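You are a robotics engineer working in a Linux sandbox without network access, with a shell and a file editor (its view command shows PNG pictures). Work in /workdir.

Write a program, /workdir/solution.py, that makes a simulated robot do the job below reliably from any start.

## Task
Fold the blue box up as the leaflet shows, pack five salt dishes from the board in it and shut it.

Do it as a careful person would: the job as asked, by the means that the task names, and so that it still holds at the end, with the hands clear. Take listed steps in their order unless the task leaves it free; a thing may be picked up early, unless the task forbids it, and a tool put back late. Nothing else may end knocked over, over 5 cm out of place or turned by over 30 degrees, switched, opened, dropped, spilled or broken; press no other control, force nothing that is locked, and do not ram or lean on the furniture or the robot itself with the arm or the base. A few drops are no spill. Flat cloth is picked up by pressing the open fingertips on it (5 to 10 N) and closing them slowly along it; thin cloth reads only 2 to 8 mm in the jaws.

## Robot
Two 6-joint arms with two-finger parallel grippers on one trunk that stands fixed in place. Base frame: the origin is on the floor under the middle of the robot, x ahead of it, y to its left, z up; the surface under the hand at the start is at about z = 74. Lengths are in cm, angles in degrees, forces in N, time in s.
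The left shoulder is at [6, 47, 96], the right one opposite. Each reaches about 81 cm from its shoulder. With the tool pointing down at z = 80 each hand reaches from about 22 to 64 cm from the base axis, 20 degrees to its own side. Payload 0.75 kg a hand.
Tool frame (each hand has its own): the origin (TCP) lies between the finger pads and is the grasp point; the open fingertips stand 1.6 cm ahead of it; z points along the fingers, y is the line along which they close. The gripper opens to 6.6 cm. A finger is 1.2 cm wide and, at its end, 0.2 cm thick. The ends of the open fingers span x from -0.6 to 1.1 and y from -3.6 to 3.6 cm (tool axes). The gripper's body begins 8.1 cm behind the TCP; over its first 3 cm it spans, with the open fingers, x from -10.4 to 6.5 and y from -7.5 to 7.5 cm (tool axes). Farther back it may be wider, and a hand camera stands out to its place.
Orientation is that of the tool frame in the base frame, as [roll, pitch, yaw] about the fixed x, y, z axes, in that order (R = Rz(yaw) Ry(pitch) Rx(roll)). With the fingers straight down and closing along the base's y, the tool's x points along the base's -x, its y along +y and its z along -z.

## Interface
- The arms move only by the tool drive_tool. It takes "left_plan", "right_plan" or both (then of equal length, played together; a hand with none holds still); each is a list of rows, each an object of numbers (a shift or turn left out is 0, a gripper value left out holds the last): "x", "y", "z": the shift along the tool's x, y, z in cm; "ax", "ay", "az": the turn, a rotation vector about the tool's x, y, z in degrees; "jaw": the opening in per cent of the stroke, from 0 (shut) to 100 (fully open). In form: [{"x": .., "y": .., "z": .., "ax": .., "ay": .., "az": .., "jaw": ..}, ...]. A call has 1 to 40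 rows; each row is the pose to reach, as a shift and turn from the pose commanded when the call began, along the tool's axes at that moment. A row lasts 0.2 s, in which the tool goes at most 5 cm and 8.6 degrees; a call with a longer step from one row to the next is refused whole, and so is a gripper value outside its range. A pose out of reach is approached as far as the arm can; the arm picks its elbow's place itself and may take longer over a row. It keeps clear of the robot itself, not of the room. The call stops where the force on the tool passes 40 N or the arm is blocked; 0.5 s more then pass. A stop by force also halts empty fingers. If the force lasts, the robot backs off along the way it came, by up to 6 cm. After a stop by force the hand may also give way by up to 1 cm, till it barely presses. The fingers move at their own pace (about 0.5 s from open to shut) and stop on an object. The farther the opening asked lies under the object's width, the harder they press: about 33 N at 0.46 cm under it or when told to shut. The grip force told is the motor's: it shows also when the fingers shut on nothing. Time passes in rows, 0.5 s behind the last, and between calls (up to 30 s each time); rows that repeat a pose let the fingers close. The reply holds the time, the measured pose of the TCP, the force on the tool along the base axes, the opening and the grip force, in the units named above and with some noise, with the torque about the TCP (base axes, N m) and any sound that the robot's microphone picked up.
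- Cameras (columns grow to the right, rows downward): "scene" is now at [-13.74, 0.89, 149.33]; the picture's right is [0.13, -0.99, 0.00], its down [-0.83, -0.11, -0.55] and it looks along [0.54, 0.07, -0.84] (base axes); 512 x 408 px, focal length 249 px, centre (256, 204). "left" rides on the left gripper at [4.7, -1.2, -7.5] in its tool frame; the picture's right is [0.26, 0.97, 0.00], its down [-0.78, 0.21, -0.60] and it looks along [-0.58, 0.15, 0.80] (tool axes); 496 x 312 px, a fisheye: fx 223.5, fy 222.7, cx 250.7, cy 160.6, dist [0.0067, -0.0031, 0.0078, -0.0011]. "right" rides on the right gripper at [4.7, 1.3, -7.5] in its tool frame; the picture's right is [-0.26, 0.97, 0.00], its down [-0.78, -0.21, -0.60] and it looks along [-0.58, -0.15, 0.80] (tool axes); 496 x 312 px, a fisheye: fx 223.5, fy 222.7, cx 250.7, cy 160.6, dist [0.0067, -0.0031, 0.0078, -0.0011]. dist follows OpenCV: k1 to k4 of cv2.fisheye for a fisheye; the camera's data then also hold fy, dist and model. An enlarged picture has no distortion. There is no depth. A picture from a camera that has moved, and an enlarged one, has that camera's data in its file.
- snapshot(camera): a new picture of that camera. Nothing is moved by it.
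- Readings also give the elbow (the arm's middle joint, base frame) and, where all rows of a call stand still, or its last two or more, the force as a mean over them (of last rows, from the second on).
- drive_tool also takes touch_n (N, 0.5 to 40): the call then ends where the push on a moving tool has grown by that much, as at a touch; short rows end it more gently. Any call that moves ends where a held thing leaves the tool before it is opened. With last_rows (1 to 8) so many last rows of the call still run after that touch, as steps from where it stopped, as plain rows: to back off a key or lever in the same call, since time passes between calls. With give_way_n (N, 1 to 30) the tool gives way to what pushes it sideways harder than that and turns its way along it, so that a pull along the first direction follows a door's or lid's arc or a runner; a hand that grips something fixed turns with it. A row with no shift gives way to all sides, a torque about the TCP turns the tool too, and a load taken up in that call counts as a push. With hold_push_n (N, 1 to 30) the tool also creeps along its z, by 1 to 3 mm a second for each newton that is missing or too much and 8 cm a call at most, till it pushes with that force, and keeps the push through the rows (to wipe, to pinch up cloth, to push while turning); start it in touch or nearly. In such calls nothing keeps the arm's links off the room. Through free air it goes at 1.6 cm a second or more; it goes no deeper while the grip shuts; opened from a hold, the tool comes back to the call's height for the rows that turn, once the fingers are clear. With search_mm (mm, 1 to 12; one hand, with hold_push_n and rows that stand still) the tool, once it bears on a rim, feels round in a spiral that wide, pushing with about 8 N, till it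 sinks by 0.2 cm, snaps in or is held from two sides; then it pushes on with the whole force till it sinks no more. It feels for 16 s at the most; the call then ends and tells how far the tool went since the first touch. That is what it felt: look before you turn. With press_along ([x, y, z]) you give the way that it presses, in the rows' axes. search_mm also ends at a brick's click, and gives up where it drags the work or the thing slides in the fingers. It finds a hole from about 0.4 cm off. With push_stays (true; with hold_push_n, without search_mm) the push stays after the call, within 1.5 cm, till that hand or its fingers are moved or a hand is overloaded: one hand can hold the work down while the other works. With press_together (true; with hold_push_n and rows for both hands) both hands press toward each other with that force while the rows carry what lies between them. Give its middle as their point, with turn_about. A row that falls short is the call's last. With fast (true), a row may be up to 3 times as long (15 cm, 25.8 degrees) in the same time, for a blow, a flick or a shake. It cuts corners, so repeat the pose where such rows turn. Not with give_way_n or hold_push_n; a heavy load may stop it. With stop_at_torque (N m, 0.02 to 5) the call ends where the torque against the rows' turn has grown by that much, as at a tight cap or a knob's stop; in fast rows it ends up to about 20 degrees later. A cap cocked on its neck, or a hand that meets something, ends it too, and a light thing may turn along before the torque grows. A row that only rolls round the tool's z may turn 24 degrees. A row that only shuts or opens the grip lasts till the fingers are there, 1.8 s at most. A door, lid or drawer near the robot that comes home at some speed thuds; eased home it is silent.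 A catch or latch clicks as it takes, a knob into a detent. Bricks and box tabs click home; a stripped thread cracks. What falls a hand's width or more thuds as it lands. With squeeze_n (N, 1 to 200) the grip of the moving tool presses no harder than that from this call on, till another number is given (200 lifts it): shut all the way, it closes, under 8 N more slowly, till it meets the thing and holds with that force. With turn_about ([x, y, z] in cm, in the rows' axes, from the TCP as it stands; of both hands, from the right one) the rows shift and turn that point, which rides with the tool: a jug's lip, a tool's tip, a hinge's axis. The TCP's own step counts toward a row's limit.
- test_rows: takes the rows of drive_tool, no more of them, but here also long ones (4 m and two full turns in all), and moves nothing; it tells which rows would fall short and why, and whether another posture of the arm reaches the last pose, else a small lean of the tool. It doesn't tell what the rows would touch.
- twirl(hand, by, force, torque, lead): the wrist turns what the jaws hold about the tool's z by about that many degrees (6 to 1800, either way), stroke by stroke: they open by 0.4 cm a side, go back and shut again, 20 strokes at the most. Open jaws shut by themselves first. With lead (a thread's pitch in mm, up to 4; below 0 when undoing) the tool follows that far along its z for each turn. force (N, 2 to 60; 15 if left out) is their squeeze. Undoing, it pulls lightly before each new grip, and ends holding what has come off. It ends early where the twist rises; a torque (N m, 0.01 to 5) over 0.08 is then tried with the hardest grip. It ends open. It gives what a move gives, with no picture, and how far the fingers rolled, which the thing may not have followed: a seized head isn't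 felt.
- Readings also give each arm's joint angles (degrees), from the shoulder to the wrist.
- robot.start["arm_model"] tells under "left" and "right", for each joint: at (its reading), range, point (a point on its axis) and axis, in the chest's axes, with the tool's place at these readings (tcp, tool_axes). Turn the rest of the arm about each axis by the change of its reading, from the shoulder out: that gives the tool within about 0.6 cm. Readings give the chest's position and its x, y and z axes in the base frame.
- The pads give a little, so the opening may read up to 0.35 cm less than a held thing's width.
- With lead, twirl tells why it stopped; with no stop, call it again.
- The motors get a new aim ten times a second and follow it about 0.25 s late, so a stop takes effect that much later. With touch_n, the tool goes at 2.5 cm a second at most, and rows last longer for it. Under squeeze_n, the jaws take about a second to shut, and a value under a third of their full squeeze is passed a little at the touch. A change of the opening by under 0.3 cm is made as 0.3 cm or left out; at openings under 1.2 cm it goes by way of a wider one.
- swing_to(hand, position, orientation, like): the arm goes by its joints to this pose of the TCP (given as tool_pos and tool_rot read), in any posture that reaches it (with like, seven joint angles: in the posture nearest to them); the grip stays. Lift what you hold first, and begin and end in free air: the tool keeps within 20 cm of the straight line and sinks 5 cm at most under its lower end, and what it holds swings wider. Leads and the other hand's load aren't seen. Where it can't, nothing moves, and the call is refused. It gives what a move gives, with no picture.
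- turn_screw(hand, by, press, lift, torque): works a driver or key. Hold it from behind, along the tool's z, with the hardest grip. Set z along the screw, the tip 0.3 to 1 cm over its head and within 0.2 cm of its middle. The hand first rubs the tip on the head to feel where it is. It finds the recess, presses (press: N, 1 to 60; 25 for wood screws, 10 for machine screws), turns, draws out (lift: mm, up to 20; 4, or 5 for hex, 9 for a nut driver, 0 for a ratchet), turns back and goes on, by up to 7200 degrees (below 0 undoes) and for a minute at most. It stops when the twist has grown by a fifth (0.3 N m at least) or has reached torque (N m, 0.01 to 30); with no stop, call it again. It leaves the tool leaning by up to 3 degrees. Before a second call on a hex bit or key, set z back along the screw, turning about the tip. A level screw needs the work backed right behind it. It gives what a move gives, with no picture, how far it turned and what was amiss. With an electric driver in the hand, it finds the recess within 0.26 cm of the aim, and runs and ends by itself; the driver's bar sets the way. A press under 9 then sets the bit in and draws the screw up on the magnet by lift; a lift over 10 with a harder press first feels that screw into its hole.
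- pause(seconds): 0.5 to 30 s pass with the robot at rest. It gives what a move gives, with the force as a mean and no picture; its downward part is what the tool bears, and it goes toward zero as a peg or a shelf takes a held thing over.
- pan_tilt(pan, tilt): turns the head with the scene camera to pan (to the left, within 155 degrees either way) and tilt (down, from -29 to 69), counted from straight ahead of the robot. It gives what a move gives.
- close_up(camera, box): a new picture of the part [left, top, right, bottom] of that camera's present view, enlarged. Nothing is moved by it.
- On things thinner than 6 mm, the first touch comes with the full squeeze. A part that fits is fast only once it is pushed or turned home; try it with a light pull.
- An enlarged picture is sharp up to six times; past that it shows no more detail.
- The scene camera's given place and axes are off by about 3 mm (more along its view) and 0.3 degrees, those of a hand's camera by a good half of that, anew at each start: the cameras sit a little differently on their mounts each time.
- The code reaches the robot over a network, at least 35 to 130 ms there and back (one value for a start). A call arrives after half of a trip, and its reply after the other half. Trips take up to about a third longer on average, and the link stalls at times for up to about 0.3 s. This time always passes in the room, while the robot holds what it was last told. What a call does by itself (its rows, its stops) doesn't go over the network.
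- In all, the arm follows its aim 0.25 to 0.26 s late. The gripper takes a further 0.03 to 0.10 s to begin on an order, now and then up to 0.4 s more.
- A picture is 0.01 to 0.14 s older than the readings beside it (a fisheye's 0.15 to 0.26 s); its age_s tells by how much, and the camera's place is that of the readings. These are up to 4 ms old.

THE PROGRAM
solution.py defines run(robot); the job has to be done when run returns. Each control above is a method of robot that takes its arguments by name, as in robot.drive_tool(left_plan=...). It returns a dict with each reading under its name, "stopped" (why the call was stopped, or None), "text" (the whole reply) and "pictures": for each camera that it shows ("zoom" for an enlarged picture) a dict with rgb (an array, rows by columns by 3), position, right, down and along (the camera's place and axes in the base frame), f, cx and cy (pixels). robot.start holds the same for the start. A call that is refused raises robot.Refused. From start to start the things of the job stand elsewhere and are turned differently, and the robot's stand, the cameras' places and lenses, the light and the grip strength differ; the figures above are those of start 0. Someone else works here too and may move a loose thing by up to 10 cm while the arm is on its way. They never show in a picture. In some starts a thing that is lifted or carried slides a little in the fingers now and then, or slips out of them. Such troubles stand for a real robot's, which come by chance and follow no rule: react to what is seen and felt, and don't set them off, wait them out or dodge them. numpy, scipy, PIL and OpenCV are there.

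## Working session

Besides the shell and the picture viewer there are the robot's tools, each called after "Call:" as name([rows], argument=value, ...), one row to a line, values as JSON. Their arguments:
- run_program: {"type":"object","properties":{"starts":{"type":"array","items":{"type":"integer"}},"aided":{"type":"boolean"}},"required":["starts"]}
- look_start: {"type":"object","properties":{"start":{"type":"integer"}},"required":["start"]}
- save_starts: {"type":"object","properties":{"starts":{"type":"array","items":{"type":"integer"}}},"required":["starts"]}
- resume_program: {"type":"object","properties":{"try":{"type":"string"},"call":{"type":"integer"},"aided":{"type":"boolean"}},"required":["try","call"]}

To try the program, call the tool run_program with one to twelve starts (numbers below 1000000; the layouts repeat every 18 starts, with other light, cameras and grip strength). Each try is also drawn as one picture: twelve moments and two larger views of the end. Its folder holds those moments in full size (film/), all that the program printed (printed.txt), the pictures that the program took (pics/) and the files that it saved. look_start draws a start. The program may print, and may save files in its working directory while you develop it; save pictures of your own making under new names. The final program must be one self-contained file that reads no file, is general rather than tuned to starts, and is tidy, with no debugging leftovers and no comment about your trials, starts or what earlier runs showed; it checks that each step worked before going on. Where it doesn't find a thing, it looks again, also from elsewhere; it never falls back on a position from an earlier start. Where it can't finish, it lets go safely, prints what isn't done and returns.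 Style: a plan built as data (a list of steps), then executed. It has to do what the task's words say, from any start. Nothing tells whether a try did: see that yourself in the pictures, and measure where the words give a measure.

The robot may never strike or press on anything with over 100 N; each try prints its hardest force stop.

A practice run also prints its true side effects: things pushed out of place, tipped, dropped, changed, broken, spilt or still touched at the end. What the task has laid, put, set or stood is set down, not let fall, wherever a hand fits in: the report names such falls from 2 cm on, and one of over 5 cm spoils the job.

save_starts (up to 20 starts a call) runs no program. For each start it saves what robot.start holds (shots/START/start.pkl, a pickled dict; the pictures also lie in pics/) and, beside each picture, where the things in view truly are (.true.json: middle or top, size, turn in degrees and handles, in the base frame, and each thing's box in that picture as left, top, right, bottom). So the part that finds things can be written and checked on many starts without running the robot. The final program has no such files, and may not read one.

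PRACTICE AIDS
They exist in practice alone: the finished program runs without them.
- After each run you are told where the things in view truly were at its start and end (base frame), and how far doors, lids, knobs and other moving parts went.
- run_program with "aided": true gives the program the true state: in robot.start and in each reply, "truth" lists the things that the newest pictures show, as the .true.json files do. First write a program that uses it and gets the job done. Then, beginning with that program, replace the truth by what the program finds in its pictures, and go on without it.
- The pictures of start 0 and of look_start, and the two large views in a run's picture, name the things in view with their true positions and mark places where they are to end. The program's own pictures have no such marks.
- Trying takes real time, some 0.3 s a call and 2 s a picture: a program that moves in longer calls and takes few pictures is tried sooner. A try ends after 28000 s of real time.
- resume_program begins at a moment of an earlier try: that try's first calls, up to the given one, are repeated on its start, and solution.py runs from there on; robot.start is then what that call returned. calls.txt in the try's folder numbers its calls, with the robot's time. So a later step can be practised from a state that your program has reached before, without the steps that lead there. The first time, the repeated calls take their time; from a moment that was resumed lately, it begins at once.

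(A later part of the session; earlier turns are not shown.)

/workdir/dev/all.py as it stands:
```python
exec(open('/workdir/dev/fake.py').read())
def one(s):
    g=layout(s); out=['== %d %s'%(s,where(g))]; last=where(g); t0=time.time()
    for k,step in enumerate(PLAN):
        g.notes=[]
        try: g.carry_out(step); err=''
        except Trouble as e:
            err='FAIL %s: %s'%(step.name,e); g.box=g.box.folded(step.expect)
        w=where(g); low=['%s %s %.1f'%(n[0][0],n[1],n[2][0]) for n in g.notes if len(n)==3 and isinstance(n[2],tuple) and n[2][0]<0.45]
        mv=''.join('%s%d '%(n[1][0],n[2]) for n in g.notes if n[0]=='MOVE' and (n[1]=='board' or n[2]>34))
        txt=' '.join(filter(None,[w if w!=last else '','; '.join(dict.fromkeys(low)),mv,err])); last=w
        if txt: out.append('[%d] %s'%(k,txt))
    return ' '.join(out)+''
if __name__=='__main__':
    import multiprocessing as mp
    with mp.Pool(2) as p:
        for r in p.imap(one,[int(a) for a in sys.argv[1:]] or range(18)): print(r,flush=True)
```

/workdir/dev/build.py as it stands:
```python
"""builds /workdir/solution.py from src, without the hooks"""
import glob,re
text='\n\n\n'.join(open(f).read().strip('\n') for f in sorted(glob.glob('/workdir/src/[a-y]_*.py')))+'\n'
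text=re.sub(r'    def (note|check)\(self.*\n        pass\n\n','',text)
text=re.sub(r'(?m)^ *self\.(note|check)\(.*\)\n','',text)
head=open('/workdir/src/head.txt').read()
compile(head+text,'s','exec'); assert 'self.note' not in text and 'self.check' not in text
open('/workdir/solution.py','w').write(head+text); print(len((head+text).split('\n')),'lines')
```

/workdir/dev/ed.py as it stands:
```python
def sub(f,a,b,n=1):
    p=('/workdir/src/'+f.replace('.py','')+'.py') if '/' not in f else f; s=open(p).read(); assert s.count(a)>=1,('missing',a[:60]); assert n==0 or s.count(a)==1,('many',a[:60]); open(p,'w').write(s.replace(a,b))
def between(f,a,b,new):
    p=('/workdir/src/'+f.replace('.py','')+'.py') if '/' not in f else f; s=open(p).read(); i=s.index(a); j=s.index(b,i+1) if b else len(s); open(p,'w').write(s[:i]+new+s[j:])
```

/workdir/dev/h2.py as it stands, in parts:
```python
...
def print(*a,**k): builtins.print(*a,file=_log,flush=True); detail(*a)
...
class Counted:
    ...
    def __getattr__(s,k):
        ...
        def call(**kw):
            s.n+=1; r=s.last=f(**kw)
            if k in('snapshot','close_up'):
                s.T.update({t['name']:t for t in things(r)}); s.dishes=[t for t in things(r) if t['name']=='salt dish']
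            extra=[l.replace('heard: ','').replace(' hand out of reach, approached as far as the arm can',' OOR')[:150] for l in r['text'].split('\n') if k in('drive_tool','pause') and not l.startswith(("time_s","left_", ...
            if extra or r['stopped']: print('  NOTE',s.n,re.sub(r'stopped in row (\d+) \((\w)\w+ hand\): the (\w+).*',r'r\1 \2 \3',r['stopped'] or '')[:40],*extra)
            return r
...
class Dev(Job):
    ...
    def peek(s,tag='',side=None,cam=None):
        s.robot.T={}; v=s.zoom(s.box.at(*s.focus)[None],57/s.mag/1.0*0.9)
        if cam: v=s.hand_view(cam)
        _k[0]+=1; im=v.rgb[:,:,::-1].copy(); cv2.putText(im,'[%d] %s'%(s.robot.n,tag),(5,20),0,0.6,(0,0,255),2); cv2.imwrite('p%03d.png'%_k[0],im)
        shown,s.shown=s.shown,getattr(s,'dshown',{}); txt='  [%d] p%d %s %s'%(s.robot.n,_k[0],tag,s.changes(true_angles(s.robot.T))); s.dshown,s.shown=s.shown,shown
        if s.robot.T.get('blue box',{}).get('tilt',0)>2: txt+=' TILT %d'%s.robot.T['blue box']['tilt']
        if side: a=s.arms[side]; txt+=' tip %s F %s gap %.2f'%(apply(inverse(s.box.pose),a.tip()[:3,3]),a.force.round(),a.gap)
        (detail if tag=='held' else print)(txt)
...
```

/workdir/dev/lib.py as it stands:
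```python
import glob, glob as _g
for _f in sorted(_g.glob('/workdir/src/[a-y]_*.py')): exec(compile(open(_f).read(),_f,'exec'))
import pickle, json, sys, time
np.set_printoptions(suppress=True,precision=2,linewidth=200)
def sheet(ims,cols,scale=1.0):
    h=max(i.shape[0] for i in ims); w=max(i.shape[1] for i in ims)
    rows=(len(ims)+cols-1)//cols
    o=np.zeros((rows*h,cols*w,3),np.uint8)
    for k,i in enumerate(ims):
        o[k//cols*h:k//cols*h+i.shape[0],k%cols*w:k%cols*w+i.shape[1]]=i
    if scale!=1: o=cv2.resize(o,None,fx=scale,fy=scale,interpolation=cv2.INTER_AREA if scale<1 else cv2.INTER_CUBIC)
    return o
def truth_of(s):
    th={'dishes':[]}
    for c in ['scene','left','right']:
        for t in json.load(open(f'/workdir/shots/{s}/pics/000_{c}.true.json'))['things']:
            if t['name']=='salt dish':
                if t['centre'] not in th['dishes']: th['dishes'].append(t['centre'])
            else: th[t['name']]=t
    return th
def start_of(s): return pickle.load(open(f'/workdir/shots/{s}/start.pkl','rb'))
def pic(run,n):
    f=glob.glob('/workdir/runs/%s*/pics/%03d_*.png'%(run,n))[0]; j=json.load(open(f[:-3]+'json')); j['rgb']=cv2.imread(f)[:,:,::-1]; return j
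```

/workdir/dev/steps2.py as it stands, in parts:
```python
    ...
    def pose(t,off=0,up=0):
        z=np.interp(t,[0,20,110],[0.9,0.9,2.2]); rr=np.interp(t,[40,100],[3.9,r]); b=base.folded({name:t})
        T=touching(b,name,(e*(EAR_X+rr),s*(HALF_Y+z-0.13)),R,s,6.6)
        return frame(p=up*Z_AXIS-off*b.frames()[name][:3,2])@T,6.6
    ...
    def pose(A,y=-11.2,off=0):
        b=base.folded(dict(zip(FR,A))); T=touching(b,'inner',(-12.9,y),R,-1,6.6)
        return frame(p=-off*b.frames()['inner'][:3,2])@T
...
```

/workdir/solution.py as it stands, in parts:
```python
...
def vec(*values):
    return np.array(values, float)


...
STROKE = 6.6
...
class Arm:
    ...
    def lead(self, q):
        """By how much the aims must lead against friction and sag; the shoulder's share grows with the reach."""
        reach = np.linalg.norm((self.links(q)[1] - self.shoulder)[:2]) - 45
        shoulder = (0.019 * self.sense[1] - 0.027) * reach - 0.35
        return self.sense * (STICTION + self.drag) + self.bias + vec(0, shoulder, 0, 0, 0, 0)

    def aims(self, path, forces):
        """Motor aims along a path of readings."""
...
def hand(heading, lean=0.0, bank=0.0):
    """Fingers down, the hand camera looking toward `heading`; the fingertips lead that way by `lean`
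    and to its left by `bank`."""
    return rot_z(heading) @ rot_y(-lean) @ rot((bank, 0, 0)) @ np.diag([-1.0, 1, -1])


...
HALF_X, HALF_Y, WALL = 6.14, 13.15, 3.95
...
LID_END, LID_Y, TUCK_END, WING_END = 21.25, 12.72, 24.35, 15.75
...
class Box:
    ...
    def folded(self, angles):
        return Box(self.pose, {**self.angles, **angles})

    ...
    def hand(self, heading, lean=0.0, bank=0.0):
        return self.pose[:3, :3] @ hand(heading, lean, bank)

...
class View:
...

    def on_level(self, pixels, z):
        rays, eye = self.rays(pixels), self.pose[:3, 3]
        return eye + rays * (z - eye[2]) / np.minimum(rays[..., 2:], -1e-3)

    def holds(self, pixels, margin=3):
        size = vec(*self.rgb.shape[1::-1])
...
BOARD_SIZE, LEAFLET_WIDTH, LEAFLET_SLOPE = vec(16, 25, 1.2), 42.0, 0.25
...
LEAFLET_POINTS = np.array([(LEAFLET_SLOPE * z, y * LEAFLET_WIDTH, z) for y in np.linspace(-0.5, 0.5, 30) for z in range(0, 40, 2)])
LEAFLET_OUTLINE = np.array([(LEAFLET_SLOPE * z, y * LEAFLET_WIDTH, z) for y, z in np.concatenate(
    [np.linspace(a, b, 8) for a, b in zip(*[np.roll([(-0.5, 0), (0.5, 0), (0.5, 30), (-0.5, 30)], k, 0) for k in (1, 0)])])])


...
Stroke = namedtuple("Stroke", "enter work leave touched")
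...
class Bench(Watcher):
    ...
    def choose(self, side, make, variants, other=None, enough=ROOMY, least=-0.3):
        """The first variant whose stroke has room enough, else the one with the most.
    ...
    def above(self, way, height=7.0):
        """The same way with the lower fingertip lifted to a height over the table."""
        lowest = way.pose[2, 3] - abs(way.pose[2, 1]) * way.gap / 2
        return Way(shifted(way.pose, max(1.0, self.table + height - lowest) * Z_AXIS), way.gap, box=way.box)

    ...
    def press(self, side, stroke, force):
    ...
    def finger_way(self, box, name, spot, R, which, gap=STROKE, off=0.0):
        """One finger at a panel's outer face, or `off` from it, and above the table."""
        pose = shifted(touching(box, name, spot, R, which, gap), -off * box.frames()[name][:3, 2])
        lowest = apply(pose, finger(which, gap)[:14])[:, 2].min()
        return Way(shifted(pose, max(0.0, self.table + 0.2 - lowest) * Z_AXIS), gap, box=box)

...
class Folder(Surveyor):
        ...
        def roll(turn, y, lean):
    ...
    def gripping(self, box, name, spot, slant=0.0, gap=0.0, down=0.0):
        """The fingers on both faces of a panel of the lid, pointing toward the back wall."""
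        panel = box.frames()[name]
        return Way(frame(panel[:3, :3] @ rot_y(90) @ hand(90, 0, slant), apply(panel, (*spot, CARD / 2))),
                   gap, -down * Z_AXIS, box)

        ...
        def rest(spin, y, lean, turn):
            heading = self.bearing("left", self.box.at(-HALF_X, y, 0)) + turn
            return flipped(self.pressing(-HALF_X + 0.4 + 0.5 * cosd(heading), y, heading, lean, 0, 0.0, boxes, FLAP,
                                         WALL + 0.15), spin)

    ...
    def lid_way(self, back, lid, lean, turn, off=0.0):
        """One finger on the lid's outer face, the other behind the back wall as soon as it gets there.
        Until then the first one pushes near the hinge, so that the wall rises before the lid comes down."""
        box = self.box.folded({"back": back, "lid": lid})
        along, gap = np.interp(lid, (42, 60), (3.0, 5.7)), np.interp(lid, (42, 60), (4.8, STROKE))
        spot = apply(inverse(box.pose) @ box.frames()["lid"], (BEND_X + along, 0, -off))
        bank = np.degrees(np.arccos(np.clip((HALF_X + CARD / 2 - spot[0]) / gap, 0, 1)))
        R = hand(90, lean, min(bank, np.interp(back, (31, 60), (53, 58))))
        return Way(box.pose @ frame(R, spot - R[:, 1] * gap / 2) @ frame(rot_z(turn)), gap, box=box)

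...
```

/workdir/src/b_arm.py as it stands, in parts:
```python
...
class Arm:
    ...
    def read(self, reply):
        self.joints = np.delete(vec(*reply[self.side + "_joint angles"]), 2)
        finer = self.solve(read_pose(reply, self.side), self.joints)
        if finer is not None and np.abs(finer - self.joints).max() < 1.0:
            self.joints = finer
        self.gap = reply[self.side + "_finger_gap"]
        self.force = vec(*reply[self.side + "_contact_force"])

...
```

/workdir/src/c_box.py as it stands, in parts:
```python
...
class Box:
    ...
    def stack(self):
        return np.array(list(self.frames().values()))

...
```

```bash
cd /workdir; cp solution.py /tmp/before.py; for f in src/*; do awk -v f=$(basename $f .py) 'length>120{print f":"NR": "$0}' $f; done
```

```text
b_arm:68:         lift = np.degrees(np.arctan2(np.hypot(w[0], w[1]), w[2]) - np.arccos((a * a + d * d - b * b) / (2 * a * d))) - crank
d_vision:207: DISH_POINTS = np.array([(DISH_RADIUS * cosd(a), DISH_RADIUS * sind(a), z) for a in range(0, 360, 20) for z in (1.2, DISH_HEIGHT)])
d_vision:209: LEAFLET_POINTS = np.array([(LEAFLET_SLOPE * z, y * LEAFLET_WIDTH, z) for y in np.linspace(-0.5, 0.5, 30) for z in range(0, 40, 2)])
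d_vision:211:     [np.linspace(a, b, 8) for a, b in zip(*[np.roll([(-0.5, 0), (0.5, 0), (0.5, 30), (-0.5, 30)], k, 0) for k in (1, 0)])])])
d_vision:226:     pale, deep = [np.uint8((view.sample(np.float32(mask), pixels) > 0.5) & view.holds(pixels, 0)) for mask in (pale, deep)]
d_with_track:43:         plain = np.maximum(np.clip((-0.07 - hue) / 0.05, 0, 1) * np.clip((light - 65) / 30, 0, 1), printed * (light > 170))
d_with_track:48:         self.grain = cv2.GaussianBlur(np.dstack([(a * b).mean(2) for a, b in ((down, down), (right, right), (down, right))]),
e_rig:158:             rooms += [body.min(), fingers[~meant].min() + (0.0 if not touched else 0.2 if "floor" == touched[0] else 1.0)]
e_watch:60:         around = np.r_[apply(self.board, BOARD_POINTS), self.box.at(0, HALF_Y, 0)[None], self.box.at(0, -HALF_Y, 0)[None]]
f_bench:128:         return Stroke([self.above(down), self.above(down, z + 1.0)], [down._replace(box=box) for box in boxes], [], touched)
f_bench:164:         variant = self.choose(side, holder, product((STROKE, 3.5), spots, (0, 25, -25, 50, -50), (12, 24, 30, 36, 42, 0)), other)
f_survey:87:         rooms = [others.query(apply(shifted(self.board, length * way), BOARD_POINTS)[:, :2])[0].min() for length in lengths]
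f_survey:121:                           [way(end - 1.5), self.above(way(end - 1.5))], ("floor", "left side", "left front ear", "left back ear", "left wing"))
f_survey:123:         stroke = pushing(*self.choose(side, pushing, product((1, 0.75, 0.5), (0, 180), (0, 1.5, -1.5), (15, 25, 35, 42)), enough=0.5))
f_survey:138:         board = cKDTree(np.concatenate([apply(self.board, BOARD_POINTS)] + [dish + DISH_POINTS for dish in self.loose])[:, :2])
g_folds:32:         self.go("right", [way._replace(force=pull) for way, pull in zip(stroke.work[1:], pulls)], speed=4, mode=PRESSING)
g_folds:154:         """Start a crease of the floor: the left hand pins the panel, the right one lifts the floor by the right side."""
g_folds:196:         return Stroke([self.above(beside(first), 9), beside(first)], [first] + [way(t) for t in np.linspace(0.08, 1, 10)],
g_folds:212:         wall = apply(inverse(local), [(-HALF_X - CARD / 2, local[1, 3], z) for z in (min(WALL, local[2, 3]), WALL + 0.2)])
g_folds:224:                       (91, max(45, top + 8), max(8, inner + 6), -18 - 6 * curled, 2.7), (90, 85, max(15, inner + 12), -3, 2.8),
g_folds:239:                 return self.finger_way(box, "front", (-HALF_X - 3.2, y), box.hand(102, lean, -8 - 18 * t), 1, STROKE, off)
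g_folds:249:                 edge, crease = apply(inverse(self.box.pose) @ self.box.frames()["inner"], [(-INNER_END, y, 0), (-TOP_END, y, 0)])
g_folds:255:                                   lead + [way(t) for t in np.linspace(3, 5, 9)] + [rolled(*place) for place in LEVERING + ROCKING],
g_folds:256:                                   [rolled(-5.2, 1.5, 32, 0.3), opened, self.above(opened, 10)], FLAP + ("right front ear",)), turn)
g_folds:316:                 way = self.gripping(self.box.folded({"back": back, "lid": lid}), "lid", (TUCK_END - depth, y), slant, gap)
g_folds:341:                 box = self.box.folded({name: angle, "back": back + 10 * share * (gap == 0), "tuck": min(0.0, 150 - 1.3 * angle)})
g_folds:351:                                   [way(t) for t in np.linspace(peak, settled(peak), 7)[1:]] + [done, over(done, 2.5), over(done, 3, 4)],
g_folds:368:         self.press("left", rest(*self.choose("left", rest, product((0, 90, -90), (0, -5, 5, -9, 9), (25, 40), (0, -25, 25)), other)), 12.0)
g_folds:385:                                   [way(start + t * (peak - start), t ** 2, 0, 5 * (t > 0)) for t in np.linspace(0, 1, 14)],
g_folds:386:                                   [way(peak + t * (settled(peak) - peak), 1 - 0.6 * t) for t in np.linspace(0, 1, 7)[1:]]
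g_folds:389:         variant = self.choose("right", turning, product(((115, 45), (115, 35), (115, 25), (105, 25)), (4, -4), (0, 15), (0, 180)))
g_folds:418:                 return [Way(frame(self.box.hand(heading, lean) @ rot_z(spin), self.box.at(x, y, z)), 0.0) for x, z in places]
g_folds:421:                           ways((-8.3, 2.7), (-8.3, 6.9), (-6.9, 6.9), (-5.85, 6.5), (-5.15, 6.05), (-4.45, 5.9), (-4.7, 5.1)),
g_folds:441:         work = [way._replace(force=-np.interp(way.box.angles["back"], (65, 90), (0, 5)) * self.box.pose[:3, 0]) for way in work]
h_pack:30:         """Lean and headings with which a hand can take a dish to a place, upright all the way; None if there are none."""
h_pack:96:         for x, y in sorted(product(range(24, 46, 2), range(-4, 20, 2)), key=lambda p: np.hypot(p[0] - 30, 1.5 * p[1] - 3)):
i_plan:14: TRAY = {"front": 89, "top": 88, "inner": 91, "left side": 90.5, "right side": 91, "left front ear": 89, "right front ear": 89}
i_plan:24:     return Step(f"turn the {name} in", place, ("fold_ear", side, end), {name: 84, side + " side": 91}, {name: (79, 115)})
i_plan:35:     Step("raise the right side wall", FLAT_PLACE, ("fold_side", "right", 105, 3), {"right side": 58}, {"right side": (42, 115)}),
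i_plan:36:     Step("start the left side wall's crease", OPEN_PLACE, ("crease_by_lever", "left side"), {"left side": 20}, {"left side": (11, 115)}),
i_plan:43:     Step("start the front wall's crease", FRONT_PLACE, ("crease_by_lever", "front"), {"front": 21}, {"front": (11, 100)}),
i_plan:124:         if not (self.attempt("find the box", self.find_blank_and_calibrate) and self.attempt("find the dishes", self.survey)):
```

```bash
cd /workdir; cat > /tmp/wrap.py <<'EOF'
"""wraps lines over 120 characters at the outermost comma, 'for', or operator inside brackets"""
import glob,io,tokenize
def wrap(text):
    while True:
        lines=text.split('\n'); stack=[]; cands={}
        toks=list(tokenize.generate_tokens(io.StringIO(text).readline))
        for i,t in enumerate(toks):
            r,c=t.start
            if stack and len(lines[r-1])>120 and i and toks[i-1].end[0]==r and toks[i-1].type not in (tokenize.NL,tokenize.NEWLINE,tokenize.INDENT):
                prev=toks[i-1]; kind=0 if prev.string==',' else 0 if t.string in('for','and') else 1 if t.string in '+-' and prev.end[1]<c and t.string else 2 if t.string in ('&','*') and prev.end[1]<c and prev.string!=',' else None
                ind=stack[-1]
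                if kind is not None and prev.end[1]<=120 and ind+len(lines[r-1])-c<=120 and c>ind+8 and not (prev.string==',' and any(x.string=='for' and x.start[0]==r for x in toks[max(0,i-4):i])):
                    cands.setdefault(r,[]).append((len(stack),kind,-c,ind))
            if t.type==tokenize.OP and t.string in '([{': stack.append(t.end[1])
            if t.type==tokenize.OP and t.string in ')]}': stack.pop()
        if not cands: return text
        r=min(cands); _,_,c,ind=min(cands[r]); l=lines[r-1]
        lines[r-1:r]=[l[:-c].rstrip(),' '*ind+l[-c:]]; print(lines[r-1]); print(lines[r]); text='\n'.join(lines)
for f in sorted(glob.glob('/workdir/src/*.py')):
    t=open(f).read(); open(f,'w').write(wrap(t))
EOF
python3 /tmp/wrap.py; for f in src/*; do awk -v f=$(basename $f .py) 'length>120{print "LEFT "f":"NR": "$0}' $f; done
```

```text
        lift = np.degrees(np.arctan2(np.hypot(w[0], w[1]), w[2])
                          - np.arccos((a * a + d * d - b * b) / (2 * a * d))) - crank
DISH_POINTS = np.array([(DISH_RADIUS * cosd(a), DISH_RADIUS * sind(a), z) for a in range(0, 360, 20)
                        for z in (1.2, DISH_HEIGHT)])
LEAFLET_POINTS = np.array([(LEAFLET_SLOPE * z, y * LEAFLET_WIDTH, z) for y in np.linspace(-0.5, 0.5, 30)
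                           for z in range(0, 40, 2)])
    [np.linspace(a, b, 8)
     for a, b in zip(*[np.roll([(-0.5, 0), (0.5, 0), (0.5, 30), (-0.5, 30)], k, 0) for k in (1, 0)])])])
    pale, deep = [np.uint8((view.sample(np.float32(mask), pixels) > 0.5) & view.holds(pixels, 0))
                  for mask in (pale, deep)]
        plain = np.maximum(np.clip((-0.07 - hue) / 0.05, 0, 1) * np.clip((light - 65) / 30, 0, 1),
                           printed * (light > 170))
        self.grain = cv2.GaussianBlur(np.dstack([(a * b).mean(2)
                                                 for a, b in ((down, down), (right, right), (down, right))]),
            rooms += [body.min(),
                      fingers[~meant].min() + (0.0 if not touched else 0.2 if "floor" == touched[0] else 1.0)]
        around = np.r_[apply(self.board, BOARD_POINTS), self.box.at(0, HALF_Y, 0)[None],
                       self.box.at(0, -HALF_Y, 0)[None]]
        return Stroke([self.above(down), self.above(down, z + 1.0)], [down._replace(box=box) for box in boxes], [],
                      touched)
        variant = self.choose(side, holder,
                              product((STROKE, 3.5), spots, (0, 25, -25, 50, -50), (12, 24, 30, 36, 42, 0)), other)
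        rooms = [others.query(apply(shifted(self.board, length * way), BOARD_POINTS)[:, :2])[0].min()
                 for length in lengths]
                          [way(end - 1.5), self.above(way(end - 1.5))],
                          ("floor", "left side", "left front ear", "left back ear", "left wing"))
        stroke = pushing(*self.choose(side, pushing,
                                      product((1, 0.75, 0.5), (0, 180), (0, 1.5, -1.5), (15, 25, 35, 42)), enough=0.5))
        board = cKDTree(np.concatenate([apply(self.board, BOARD_POINTS)]
                                       + [dish + DISH_POINTS for dish in self.loose])[:, :2])
        self.go("right", [way._replace(force=pull) for way, pull in zip(stroke.work[1:], pulls)], speed=4,
                mode=PRESSING)
        return Stroke([self.above(beside(first), 9), beside(first)],
                      [first] + [way(t) for t in np.linspace(0.08, 1, 10)],
        wall = apply(inverse(local),
                     [(-HALF_X - CARD / 2, local[1, 3], z) for z in (min(WALL, local[2, 3]), WALL + 0.2)])
                      (91, max(45, top + 8), max(8, inner + 6), -18 - 6 * curled, 2.7),
                      (90, 85, max(15, inner + 12), -3, 2.8),
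                return self.finger_way(box, "front", (-HALF_X - 3.2, y), box.hand(102, lean, -8 - 18 * t), 1, STROKE,
                                       off)
                edge, crease = apply(inverse(self.box.pose) @ self.box.frames()["inner"],
                                     [(-INNER_END, y, 0), (-TOP_END, y, 0)])
                                  lead + [way(t) for t in np.linspace(3, 5, 9)]
                                  + [rolled(*place) for place in LEVERING + ROCKING],
                                  [rolled(-5.2, 1.5, 32, 0.3), opened, self.above(opened, 10)],
                                  FLAP + ("right front ear",)), turn)
                way = self.gripping(self.box.folded({"back": back, "lid": lid}), "lid", (TUCK_END - depth, y), slant,
                                    gap)
                box = self.box.folded({name: angle, "back": back + 10 * share * (gap == 0),
                                       "tuck": min(0.0, 150 - 1.3 * angle)})
                                  [way(t) for t in np.linspace(peak, settled(peak), 7)[1:]]
                                  + [done, over(done, 2.5), over(done, 3, 4)],
        self.press("left", rest(*self.choose("left", rest, product((0, 90, -90), (0, -5, 5, -9, 9), (25, 40),
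                                                                   (0, -25, 25)), other)), 12.0)
                                  [way(start + t * (peak - start), t ** 2, 0, 5 * (t > 0))
                                   for t in np.linspace(0, 1, 14)],
                                  [way(peak + t * (settled(peak) - peak), 1 - 0.6 * t)
                                   for t in np.linspace(0, 1, 7)[1:]]
        variant = self.choose("right", turning,
                              product(((115, 45), (115, 35), (115, 25), (105, 25)), (4, -4), (0, 15), (0, 180)))
                return [Way(frame(self.box.hand(heading, lean) @ rot_z(spin), self.box.at(x, y, z)), 0.0)
                        for x, z in places]
                          ways((-8.3, 2.7), (-8.3, 6.9), (-6.9, 6.9), (-5.85, 6.5), (-5.15, 6.05), (-4.45, 5.9),
                               (-4.7, 5.1)),
        work = [way._replace(force=-np.interp(way.box.angles["back"], (65, 90), (0, 5)) * self.box.pose[:3, 0])
                for way in work]
        for x, y in sorted(product(range(24, 46, 2), range(-4, 20, 2)),
                           key=lambda p: np.hypot(p[0] - 30, 1.5 * p[1] - 3)):
TRAY = {"front": 89, "top": 88, "inner": 91, "left side": 90.5, "right side": 91, "left front ear": 89,
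        "right front ear": 89}
    return Step(f"turn the {name} in", place, ("fold_ear", side, end), {name: 84, side + " side": 91},
                {name: (79, 115)})
    Step("raise the right side wall", FLAT_PLACE, ("fold_side", "right", 105, 3), {"right side": 58},
         {"right side": (42, 115)}),
    Step("start the left side wall's crease", OPEN_PLACE, ("crease_by_lever", "left side"), {"left side": 20},
         {"left side": (11, 115)}),
    Step("start the front wall's crease", FRONT_PLACE, ("crease_by_lever", "front"), {"front": 21},
         {"front": (11, 100)}),
        if not (self.attempt("find the box", self.find_blank_and_calibrate)
                and self.attempt("find the dishes", self.survey)):
LEFT g_folds:155:         """Start a crease of the floor: the left hand pins the panel, the right one lifts the floor by the right side."""
LEFT h_pack:30:         """Lean and headings with which a hand can take a dish to a place, upright all the way; None if there are none."""
```

```bash
cd /workdir; python3 dev/build.py; python3 - <<'EOF'
import ast
print(ast.dump(ast.parse(open('/tmp/before.py').read()))==ast.dump(ast.parse(open('/workdir/solution.py').read())))
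exec(open('/workdir/dev/ed.py').read())
sub('g_folds','the left hand pins the panel, the right one lifts the floor by the right side."""','the left hand pins the panel, the right one lifts the floor by its side."""')
sub('h_pack','"""Lean and headings with which a hand can take a dish to a place, upright all the way; None if there are none."""','"""Lean and headings with which a hand can take a dish upright to a place; None if there are none."""')
sub('g_folds','''        self.press("left", rest(*self.choose("left", rest, product((0, 90, -90), (0, -5, 5, -9, 9), (25, 40),
                                                                   (0, -25, 25)), other)), 12.0)''','''        variant = self.choose("left", rest, product((0, 90, -90), (0, -5, 5, -9, 9), (25, 40), (0, -25, 25)), other)
        self.press("left", rest(*variant), 12.0)''')
sub('d_vision','''LEAFLET_OUTLINE = np.array([(LEAFLET_SLOPE * z, y * LEAFLET_WIDTH, z) for y, z in np.concatenate(
    [np.linspace(a, b, 8)
     for a, b in zip(*[np.roll([(-0.5, 0), (0.5, 0), (0.5, 30), (-0.5, 30)], k, 0) for k in (1, 0)])])])''','''LEAFLET_CORNERS = np.array([(LEAFLET_SLOPE * z, y * LEAFLET_WIDTH, z)
                            for y, z in ((-0.5, 0), (0.5, 0), (0.5, 30), (-0.5, 30))])
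LEAFLET_OUTLINE = np.concatenate([np.linspace(a, b, 8)
                                  for a, b in zip(np.roll(LEAFLET_CORNERS, 1, 0), LEAFLET_CORNERS)])''')
sub('g_folds','''                return self.finger_way(box, "front", (-HALF_X - 3.2, y), box.hand(102, lean, -8 - 18 * t), 1, STROKE,
                                       off)''','''                R = box.hand(102, lean, -8 - 18 * t)
                return self.finger_way(box, "front", (-HALF_X - 3.2, y), R, 1, STROKE, off)''')
sub('g_folds','''                way = self.gripping(self.box.folded({"back": back, "lid": lid}), "lid", (TUCK_END - depth, y), slant,
                                    gap)''','''                box = self.box.folded({"back": back, "lid": lid})
                way = self.gripping(box, "lid", (TUCK_END - depth, y), slant, gap)''')
sub('f_bench','''        return Stroke([self.above(down), self.above(down, z + 1.0)], [down._replace(box=box) for box in boxes], [],
                      touched)''','''        return Stroke([self.above(down), self.above(down, z + 1.0)],
                      [down._replace(box=box) for box in boxes], [], touched)''')
sub('d_with_track','''        self.grain = cv2.GaussianBlur(np.dstack([(a * b).mean(2)
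                                                 for a, b in ((down, down), (right, right), (down, right))]),
                                      (0, 0), 1.2)''','''        products = np.dstack([(a * b).mean(2) for a, b in ((down, down), (right, right), (down, right))])
        self.grain = cv2.GaussianBlur(products, (0, 0), 1.2)''')
sub('e_rig','''            rooms += [body.min(),
                      fingers[~meant].min() + (0.0 if not touched else 0.2 if "floor" == touched[0] else 1.0)]''','''            grace = 0.0 if not touched else 0.2 if touched[0] == "floor" else 1.0
            rooms += [body.min(), fingers[~meant].min() + grace]''')
EOF
python3 dev/build.py; python3 - <<'EOF'
import numpy as np,ast,re
a={};b={}
exec(open('/tmp/before.py').read(),a); exec(open('/workdir/solution.py').read(),b)
print(np.abs(a['LEAFLET_OUTLINE']-b['LEAFLET_OUTLINE']).max())
src=open('/workdir/solution.py').read()
names=[n.name for n in ast.walk(ast.parse(src)) if isinstance(n,(ast.FunctionDef,ast.ClassDef))]+re.findall(r'(?m)^([A-Z_]+)\b',src)+re.findall(r'self\.(\w+)',src)
print([n for n in set(names) if len(re.findall(r'\b'+n+r'\b',src))<2])
print(max(map(len,src.split('\n'))))
EOF
grep -n "strain\|self.force\|\.force\b" solution.py | head; export OMP_NUM_THREADS=1 OPENBLAS_NUM_THREADS=1; timeout 500 python3 dev/all.py 3 16 | cut -c1-300
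```

```text
2247 lines
True
2247 lines
1.7763568394002505e-15
['X_AXIS', 'on_level', 'run']
120
154:        self.force = vec(*reply[self.side + "_contact_force"])
935:            arm.strain = aims[-1] - arm.joints - arm.lead(arm.goal)
975:                          np.linalg.norm(way.force - last.force) / 20)
980:                track.append((q, last.gap + t * (way.gap - last.gap), last.force + t * (way.force - last.force)))
== 3 (32.8 -27.5 19) [0] b8  [1] (33.0 -18.5 19) [3] (35.0 -17.0 2) [9] (36.0 -20.0 -31) [10] (35.8 -16.5 4) [14] (35.5 -20.5 -66) [15] (35.5 -13.5 -88) [24] b8 
== 16 (32.9 -14.2 -13) [1] (33.5 -17.0 -13) [3] (33.0 -16.5 -2) [9] (32.0 -17.0 -31) [10] (33.8 -11.0 -0) l pin 0.3 [14] (35.0 -20.5 -66) [15] (35.5 -13.5 -88) [19] r41 
```

```bash
cd /workdir; python3 - <<'EOF'
exec(open('/workdir/dev/ed.py').read())
sub('e_rig','''            arm.strain = aims[-1] - arm.joints - arm.lead(arm.goal)
''','')
sub('b_arm','''        self.force = vec(*reply[self.side + "_contact_force"])
''','')
sub('d_vision','''    def on_level(self, pixels, z):
        rays, eye = self.rays(pixels), self.pose[:3, 3]
        return eye + rays * (z - eye[2]) / np.minimum(rays[..., 2:], -1e-3)

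''','')
t=open('/workdir/dev/h2.py').read()
t=t.replace("a.force.round()","np.round(getattr(s.robot,'drove',{}).get(side+'_contact_force',0))").replace("s.n+=1; r=s.last=f(**kw)","s.n+=1; r=s.last=f(**kw)\n            if k in('drive_tool','pause'): s.drove=r")
open('/workdir/dev/h2.py','w').write(t)
EOF
grep -n "strain\|on_level" dev/h2.py dev/lib.py dev/fake.py dev/x_*.py; python3 dev/build.py; export OMP_NUM_THREADS=1 OPENBLAS_NUM_THREADS=1; timeout 500 python3 dev/all.py 3 | cut -c1-300; cp solution.py old/solution_126.py
```

```text
dev/x_rig.py:37:                a.strain = aim - a.joints - a.lead(a.goal)
2241 lines
== 3 (32.8 -27.5 19) [0] b8  [1] (33.0 -18.5 19) [3] (35.0 -17.0 2) [9] (36.0 -20.0 -31) [10] (35.8 -16.5 4) [14] (35.5 -20.5 -66) [15] (35.5 -13.5 -88) [24] b8 
```

Call:
run_program(starts=[111,112,113,114,115,116,117,118,119,120,121,122])

```text
start 111: the program ran to its end; ended at 1159 s after 551 calls; force stops 0; side effects: none; picture: runs/126_start111/film.png
truly, at the start (base frame, cm): blue box middle [32.8, -27.5, 74.1], turned -71.0 degrees; salt dish middle [31.7, 6.1, 76.4], turned 66.0 degrees; blue box inside top [32.9, -27.4, 74.3], turned -71.0 degrees; salt dish middle [45.8, 8.2, 76.4], turned 66.0 degrees; salt dish middle [46.4, -0.4, 76.4], turned 66.0 degrees; salt dish middle [38.4, 11.4, 76.4], turned 66.0 degrees; salt dish middle [39.1, 2.8, 76.4], turned 66.0 degrees; board middle [40.6, 6.3, 74.6], turned 66.0 degrees; blue box back wall middle [40.5, -24.9, 74.1], turned to -0.0 degrees (shut 90.0, open 0.0); blue box left back ear middle [35.6, -10.6, 74.1], turned to 0.0 degrees (shut 90.0, open 0.0); blue box left side middle [27.9, -13.2, 74.1], turned to 0.0 degrees (shut 90.0, open 0.0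); blue box lid middle [47.7, -22.5, 74.1], turned to -0.0 degrees (shut 90.0, open 0.0); blue box left lid wing middle [43.4, -9.0, 74.1], turned to 0.0 degrees (shut 90.0, open 0.0); blue box front wall middle [25.1, -30.1, 74.1], turned to -0.0 degrees (shut 90.0, open 0.0); blue box left front ear middle [20.1, -15.8, 74.1], turned to 0.0 degrees (shut 90.0, open 0.0); blue box lid flap middle [54.5, -20.2, 74.1], turned to -0.0 degrees (shut 90.0, open 0.0)
truly, at the end (base frame, cm): blue box middle [32.9, -19.2, 74.2], turned -86.0 degrees; salt dish middle [33.1, 7.6, 76.4], turned 74.0 degrees; blue box inside top [33.1, -19.2, 74.3], turned -86.0 degrees; salt dish middle [46.7, 11.3, 76.4], turned 74.0 degrees; salt dish middle [48.4, 3.0, 76.4], turned 73.0 degrees; salt dish middle [39.1, 13.6, 76.4], turned 73.0 degrees; salt dish middle [40.8, 5.3, 76.4], turned 74.0 degrees; blue box right side middle [33.8, -32.3, 76.1], turned to 91.6 degrees (shut 90.0, open 0.0); blue box right back ear middle [39.5, -29.7, 76.0], turned to 89.3 degrees (shut 90.0, open 0.0); blue box right lid wing middle [49.8, -32.2, 74.2], turned to 0.6 degrees (shut 90.0, open 0.0); orange t-shirt middle [56.4, 33.2, 77.2], its own corners (two of the hem, then the upper outer ends) [[55.9, 41.1, 74.1], [56.9, 33.9, 74.1], [46.6, 28.2, 74.1], [64.1, 38.7, 74.1]], the middle of its top edge [54.2, 24.8, 74.5], 21% lying open; blue box wall top middle [27.0, -19.6, 78.1], turned to 86.1 degrees (shut 90.0, open 0.0); blue box inner wall middle [27.4, -19.6, 76.2], turned to 92.9 degrees (shut 90.0, open 0.0); blue box front wall middle [26.7, -19.7, 76.1], turned to 89.2 degrees (shut 90.0, open 0.0); blue box back wall middle [41.0, -18.7, 74.2], turned to -0.0 degrees (shut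 90.0, open 0.0); blue box lid middle [48.6, -18.2, 74.2], turned to -0.0 degrees (shut 90.0, open 0.0)
truly, parts that move: blue box back wall turns from 90 (shut) to 0 (open) degrees: -0 at the start, -2 to 10.1 on the way, -0 at the end; blue box left back ear turns from 90 (shut) to 0 (open) degrees: 0 at the start, -76.6 to 150 on the way, 88.3 at the end; blue box left side turns from 90 (shut) to 0 (open) degrees: 0 at the start, -0.1 to 159.9 on the way, 89.1 at the end; blue box lid turns from 90 (shut) to 0 (open) degrees: -0 at the start, -0.1 to 1.5 on the way, -0 at the end; blue box left lid wing turns from 90 (shut) to 0 (open) degrees: 0 at the start, 0 to 17.2 on the way, 4.2 at the end; blue box front wall turns from 90 (shut) to 0 (open) degrees: -0 at the start, -0.1 to 90.9 on the way, 89.2 at the end; blue box left front ear turns from 90 (shut) to 0 (open) degrees: 0 at the start, -76.7 to 150.3 on the way, 89.5 at the end; blue box lid flap turns from 90 (shut) to 0 (open) degrees: -0 at the start, -0 to 0.1 on the way, 0.1 at the end
Could not roll the inner wall into its slots: the tabs do not click into their slots.
Not done: roll the inner wall into its slots; start the back wall's crease; raise the back wall; fold the lid's right wing; fold the lid's left wing; fold the lid's flap; pack dish 1; pack dish 2; pack dish 3; pack dish 4; pack dish 5; shut the lid

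start 112: the program ran to its end; ended at 1341 s after 618 calls; force stops 1, the hardest at 40 N; side effects: none; picture: runs/126_start112/film.png
truly, at the start (base frame, cm): blue box middle [42.8, -25.9, 74.1], turned -77.0 degrees; salt dish middle [62.4, 6.3, 76.4], turned -91.0 degrees; blue box inside top [42.9, -25.9, 74.3], turned -77.0 degrees; salt dish middle [46.4, 6.6, 76.4], turned -91.0 degrees; salt dish middle [58.2, -1.2, 76.4], turned -91.0 degrees; salt dish middle [54.4, 6.5, 76.4], turned -91.0 degrees; salt dish middle [50.2, -1.1, 76.4], turned -91.0 degrees; blue box front wall middle [34.8, -27.8, 74.1], turned to -0.0 degrees (shut 90.0, open 0.0); blue box wall top middle [32.6, -28.3, 74.1], turned to -0.0 degrees (shut 90.0, open 0.0); blue box inner wall middle [30.4, -28.8, 74.1], turned to 0.0 degrees (shut 90.0, open 0.0); blue box left front ear middle [31.4, -13.1, 74.1], turned to 0.0 degrees (shut 90.0, open 0.0); blue box left side middle [39.4, -11.2, 74.1], turned to 0.0 degrees (shut 90.0, open 0.0); blue box back wall middle [50.7, -24.1, 74.1], turned to -0.0 degrees (shut 90.0, open 0.0); blue box left back ear middle [47.3, -9.5, 74.1], turned to 0.0 degrees (shut 90.0, open 0.0); blue box right front ear middle [38.1, -42.5, 74.1], turned to 0.0 degrees (shut 90.0, open 0.0); blue box right side middle [46.1, -40.7, 74.1], turned to 0.0 degrees (shut 90.0, open 0.0)
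truly, at the end (base frame, cm): blue box middle [35.4, -13.3, 74.1], turned -179.0 degrees; blue box inside top [35.4, -13.5, 74.3], turned -179.0 degrees; blue box back wall middle [35.5, -19.6, 76.1], turned to 87.0 degrees (shut 90.0, open 0.0); orange t-shirt middle [66.4, 33.2, 77.2], its own corners (two of the hem, then the upper outer ends) [[65.9, 41.1, 74.1], [66.8, 33.9, 74.1], [56.6, 28.3, 74.1], [74.1, 38.7, 74.1]], the middle of its top edge [64.2, 24.8, 74.5], 21% lying open; blue box lid middle [35.4, -14.0, 77.8], turned to 95.6 degrees (shut 90.0, open 0.0); blue box right lid wing middle [22.7, -14.1, 76.4], turned to 91.9 degrees (shut 90.0, open 0.0); blue box left side middle [48.5, -13.0, 76.1], turned to 90.2 degrees (shut 90.0, open 0.0); blue box right side middle [22.3, -13.6, 76.1], turned to 91.6 degrees (shut 90.0, open 0.0); blue box lid flap middle [35.3, -8.3, 76.0], turned to 83.8 degrees (shut 90.0, open 0.0); blue box wall top middle [35.2, -7.4, 78.1], turned to 88.4 degrees (shut 90.0, open 0.0); blue box inner wall middle [35.2, -7.8, 76.2], turned to 90.5 degrees (shut 90.0, open 0.0); blue box front wall middle [35.2, -7.1, 76.1], turned to 89.2 degrees (shut 90.0, open 0.0)
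truly, parts that move: blue box front wall turns from 90 (shut) to 0 (open) degrees: -0 at the start, -0.1 to 90.9 on the way, 89.2 at the end; blue box wall top turns from 90 (shut) to 0 (open) degrees: -0 at the start, -0 to 98.7 on the way, 88.4 at the end; blue box inner wall turns from 90 (shut) to 0 (open) degrees: 0 at the start, -0.1 to 110.4 on the way, 90.5 at the end; blue box left front ear turns from 90 (shut) to 0 (open) degrees: 0 at the start, -64.2 to 149.8 on the way, 89.5 at the end; blue box left side turns from 90 (shut) to 0 (open) degrees: 0 at the start, 0 to 156 on the way, 90.2 at the end; blue box back wall turns from 90 (shut) to 0 (open) degrees: -0 at the start, -0.8 to 90.7 on the way, 87 at the end; blue box left back ear turns from 90 (shut) to 0 (open) degrees: 0 at the start, -64.1 to 151.4 on the way, 89.3 at the end; blue box right front ear turns from 90 (shut) to 0 (open) degrees: 0 at the start, -78.9 to 150.4 on the way, 89.5 at the end
The box is folded, packed and shut.

start 113: the program ran to its end; ended at 1309 s after 618 calls; force stops 1, the hardest at 40 N; side effects: none; picture: runs/126_start113/film.png
truly, at the start (base frame, cm): blue box middle [34.4, -12.7, 74.1], turned -69.0 degrees; salt dish middle [37.8, 14.0, 76.4], turned -90.0 degrees; blue box inside top [34.6, -12.6, 74.3], turned -69.0 degrees; salt dish middle [41.8, 21.5, 76.4], turned -90.0 degrees; salt dish middle [49.8, 21.5, 76.4], turned -90.0 degrees; salt dish middle [45.8, 13.9, 76.4], turned -90.0 degrees; salt dish middle [33.8, 21.6, 76.4], turned -90.0 degrees; orange t-shirt middle [56.4, 48.2, 77.2], its own corners (two of the hem, then the upper outer ends) [[55.9, 56.1, 74.1], [56.9, 48.9, 74.1], [46.6, 43.2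, 74.1], [64.1, 53.7, 74.1]], the middle of its top edge [54.2, 39.8, 74.5], 21% lying open; board middle [41.8, 17.7, 74.6], turned -90.0 degrees; blue box left side middle [28.9, 1.4, 74.1], turned to 0.0 degrees (shut 90.0, open 0.0); blue box left front ear middle [21.2, -1.7, 74.1], turned to 0.0 degrees (shut 90.0, open 0.0); blue box front wall middle [26.9, -15.7, 74.1], turned to -0.0 degrees (shut 90.0, open 0.0); blue box wall top middle [24.7, -16.5, 74.1], turned to -0.0 degrees (shut 90.0, open 0.0); blue box left back ear middle [36.4, 4.3, 74.1], turned to 0.0 degrees (shut 90.0, open 0.0); blue box inner wall middle [22.7, -17.3, 74.1], turned to 0.0 degrees (shut 90.0, open 0.0); blue box back wall middle [42.0, -9.7, 74.1], turned to -0.0 degrees (shut 90.0, open 0.0)
truly, at the end (base frame, cm): blue box inside top [35.3, -14.4, 74.3], turned -176.0 degrees; orange t-shirt middle [56.4, 48.2, 77.2], its own corners (two of the hem, then the upper outer ends) [[55.9, 56.1, 74.1], [56.9, 48.9, 74.1], [46.6, 43.2, 74.1], [64.1, 53.7, 74.1]], the middle of its top edge [54.2, 39.8, 74.5], 21% lying open; blue box back wall middle [35.7, -20.5, 76.1], turned to 86.9 degrees (shut 90.0, open 0.0); blue box lid middle [35.4, -14.9, 77.8], turned to 95.4 degrees (shut 90.0, open 0.0); board middle [41.8, 17.7, 74.6], turned -90.0 degrees; blue box right lid wing middle [22.7, -15.5, 76.4], turned to 91.1 degrees (shut 90.0, open 0.0); blue box right side middle [22.3, -15.1, 76.1], turned to 91.5 degrees (shut 90.0, open 0.0); blue box left side middle [48.4, -13.4, 76.1], turned to 91.0 degrees (shut 90.0, open 0.0); blue box lid flap middle [35.0, -9.2, 76.0], turned to 83.9 degrees (shut 90.0, open 0.0); blue box wall top middle [35.0, -8.4, 78.1],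 turned to 88.3 degrees (shut 90.0, open 0.0); blue box inner wall middle [35.0, -8.8, 76.2], turned to 90.7 degrees (shut 90.0, open 0.0); blue box front wall middle [34.9, -8.1, 76.1], turned to 89.2 degrees (shut 90.0, open 0.0)
truly, parts that move: blue box left side turns from 90 (shut) to 0 (open) degrees: 0 at the start, 0 to 158.2 on the way, 91 at the end; blue box left front ear turns from 90 (shut) to 0 (open) degrees: 0 at the start, -71.3 to 148 on the way, 89.5 at the end; blue box front wall turns from 90 (shut) to 0 (open) degrees: -0 at the start, -0.1 to 90.8 on the way, 89.2 at the end; blue box wall top turns from 90 (shut) to 0 (open) degrees: -0 at the start, -0 to 98.8 on the way, 88.3 at the end; blue box left back ear turns from 90 (shut) to 0 (open) degrees: 0 at the start, -71.3 to 145 on the way, 89.3 at the end; blue box inner wall turns from 90 (shut) to 0 (open) degrees: 0 at the start, -0.2 to 103.7 on the way, 90.7 at the end; blue box back wall turns from 90 (shut) to 0 (open) degrees: -0 at the start, -0.6 to 90.6 on the way, 86.9 at the end; blue box right front ear turns from 90 (shut) to 0 (open) degrees: 0 at the start, -78.9 to 149.4 on the way, 89.5 at the end
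The box is folded, packed and shut.

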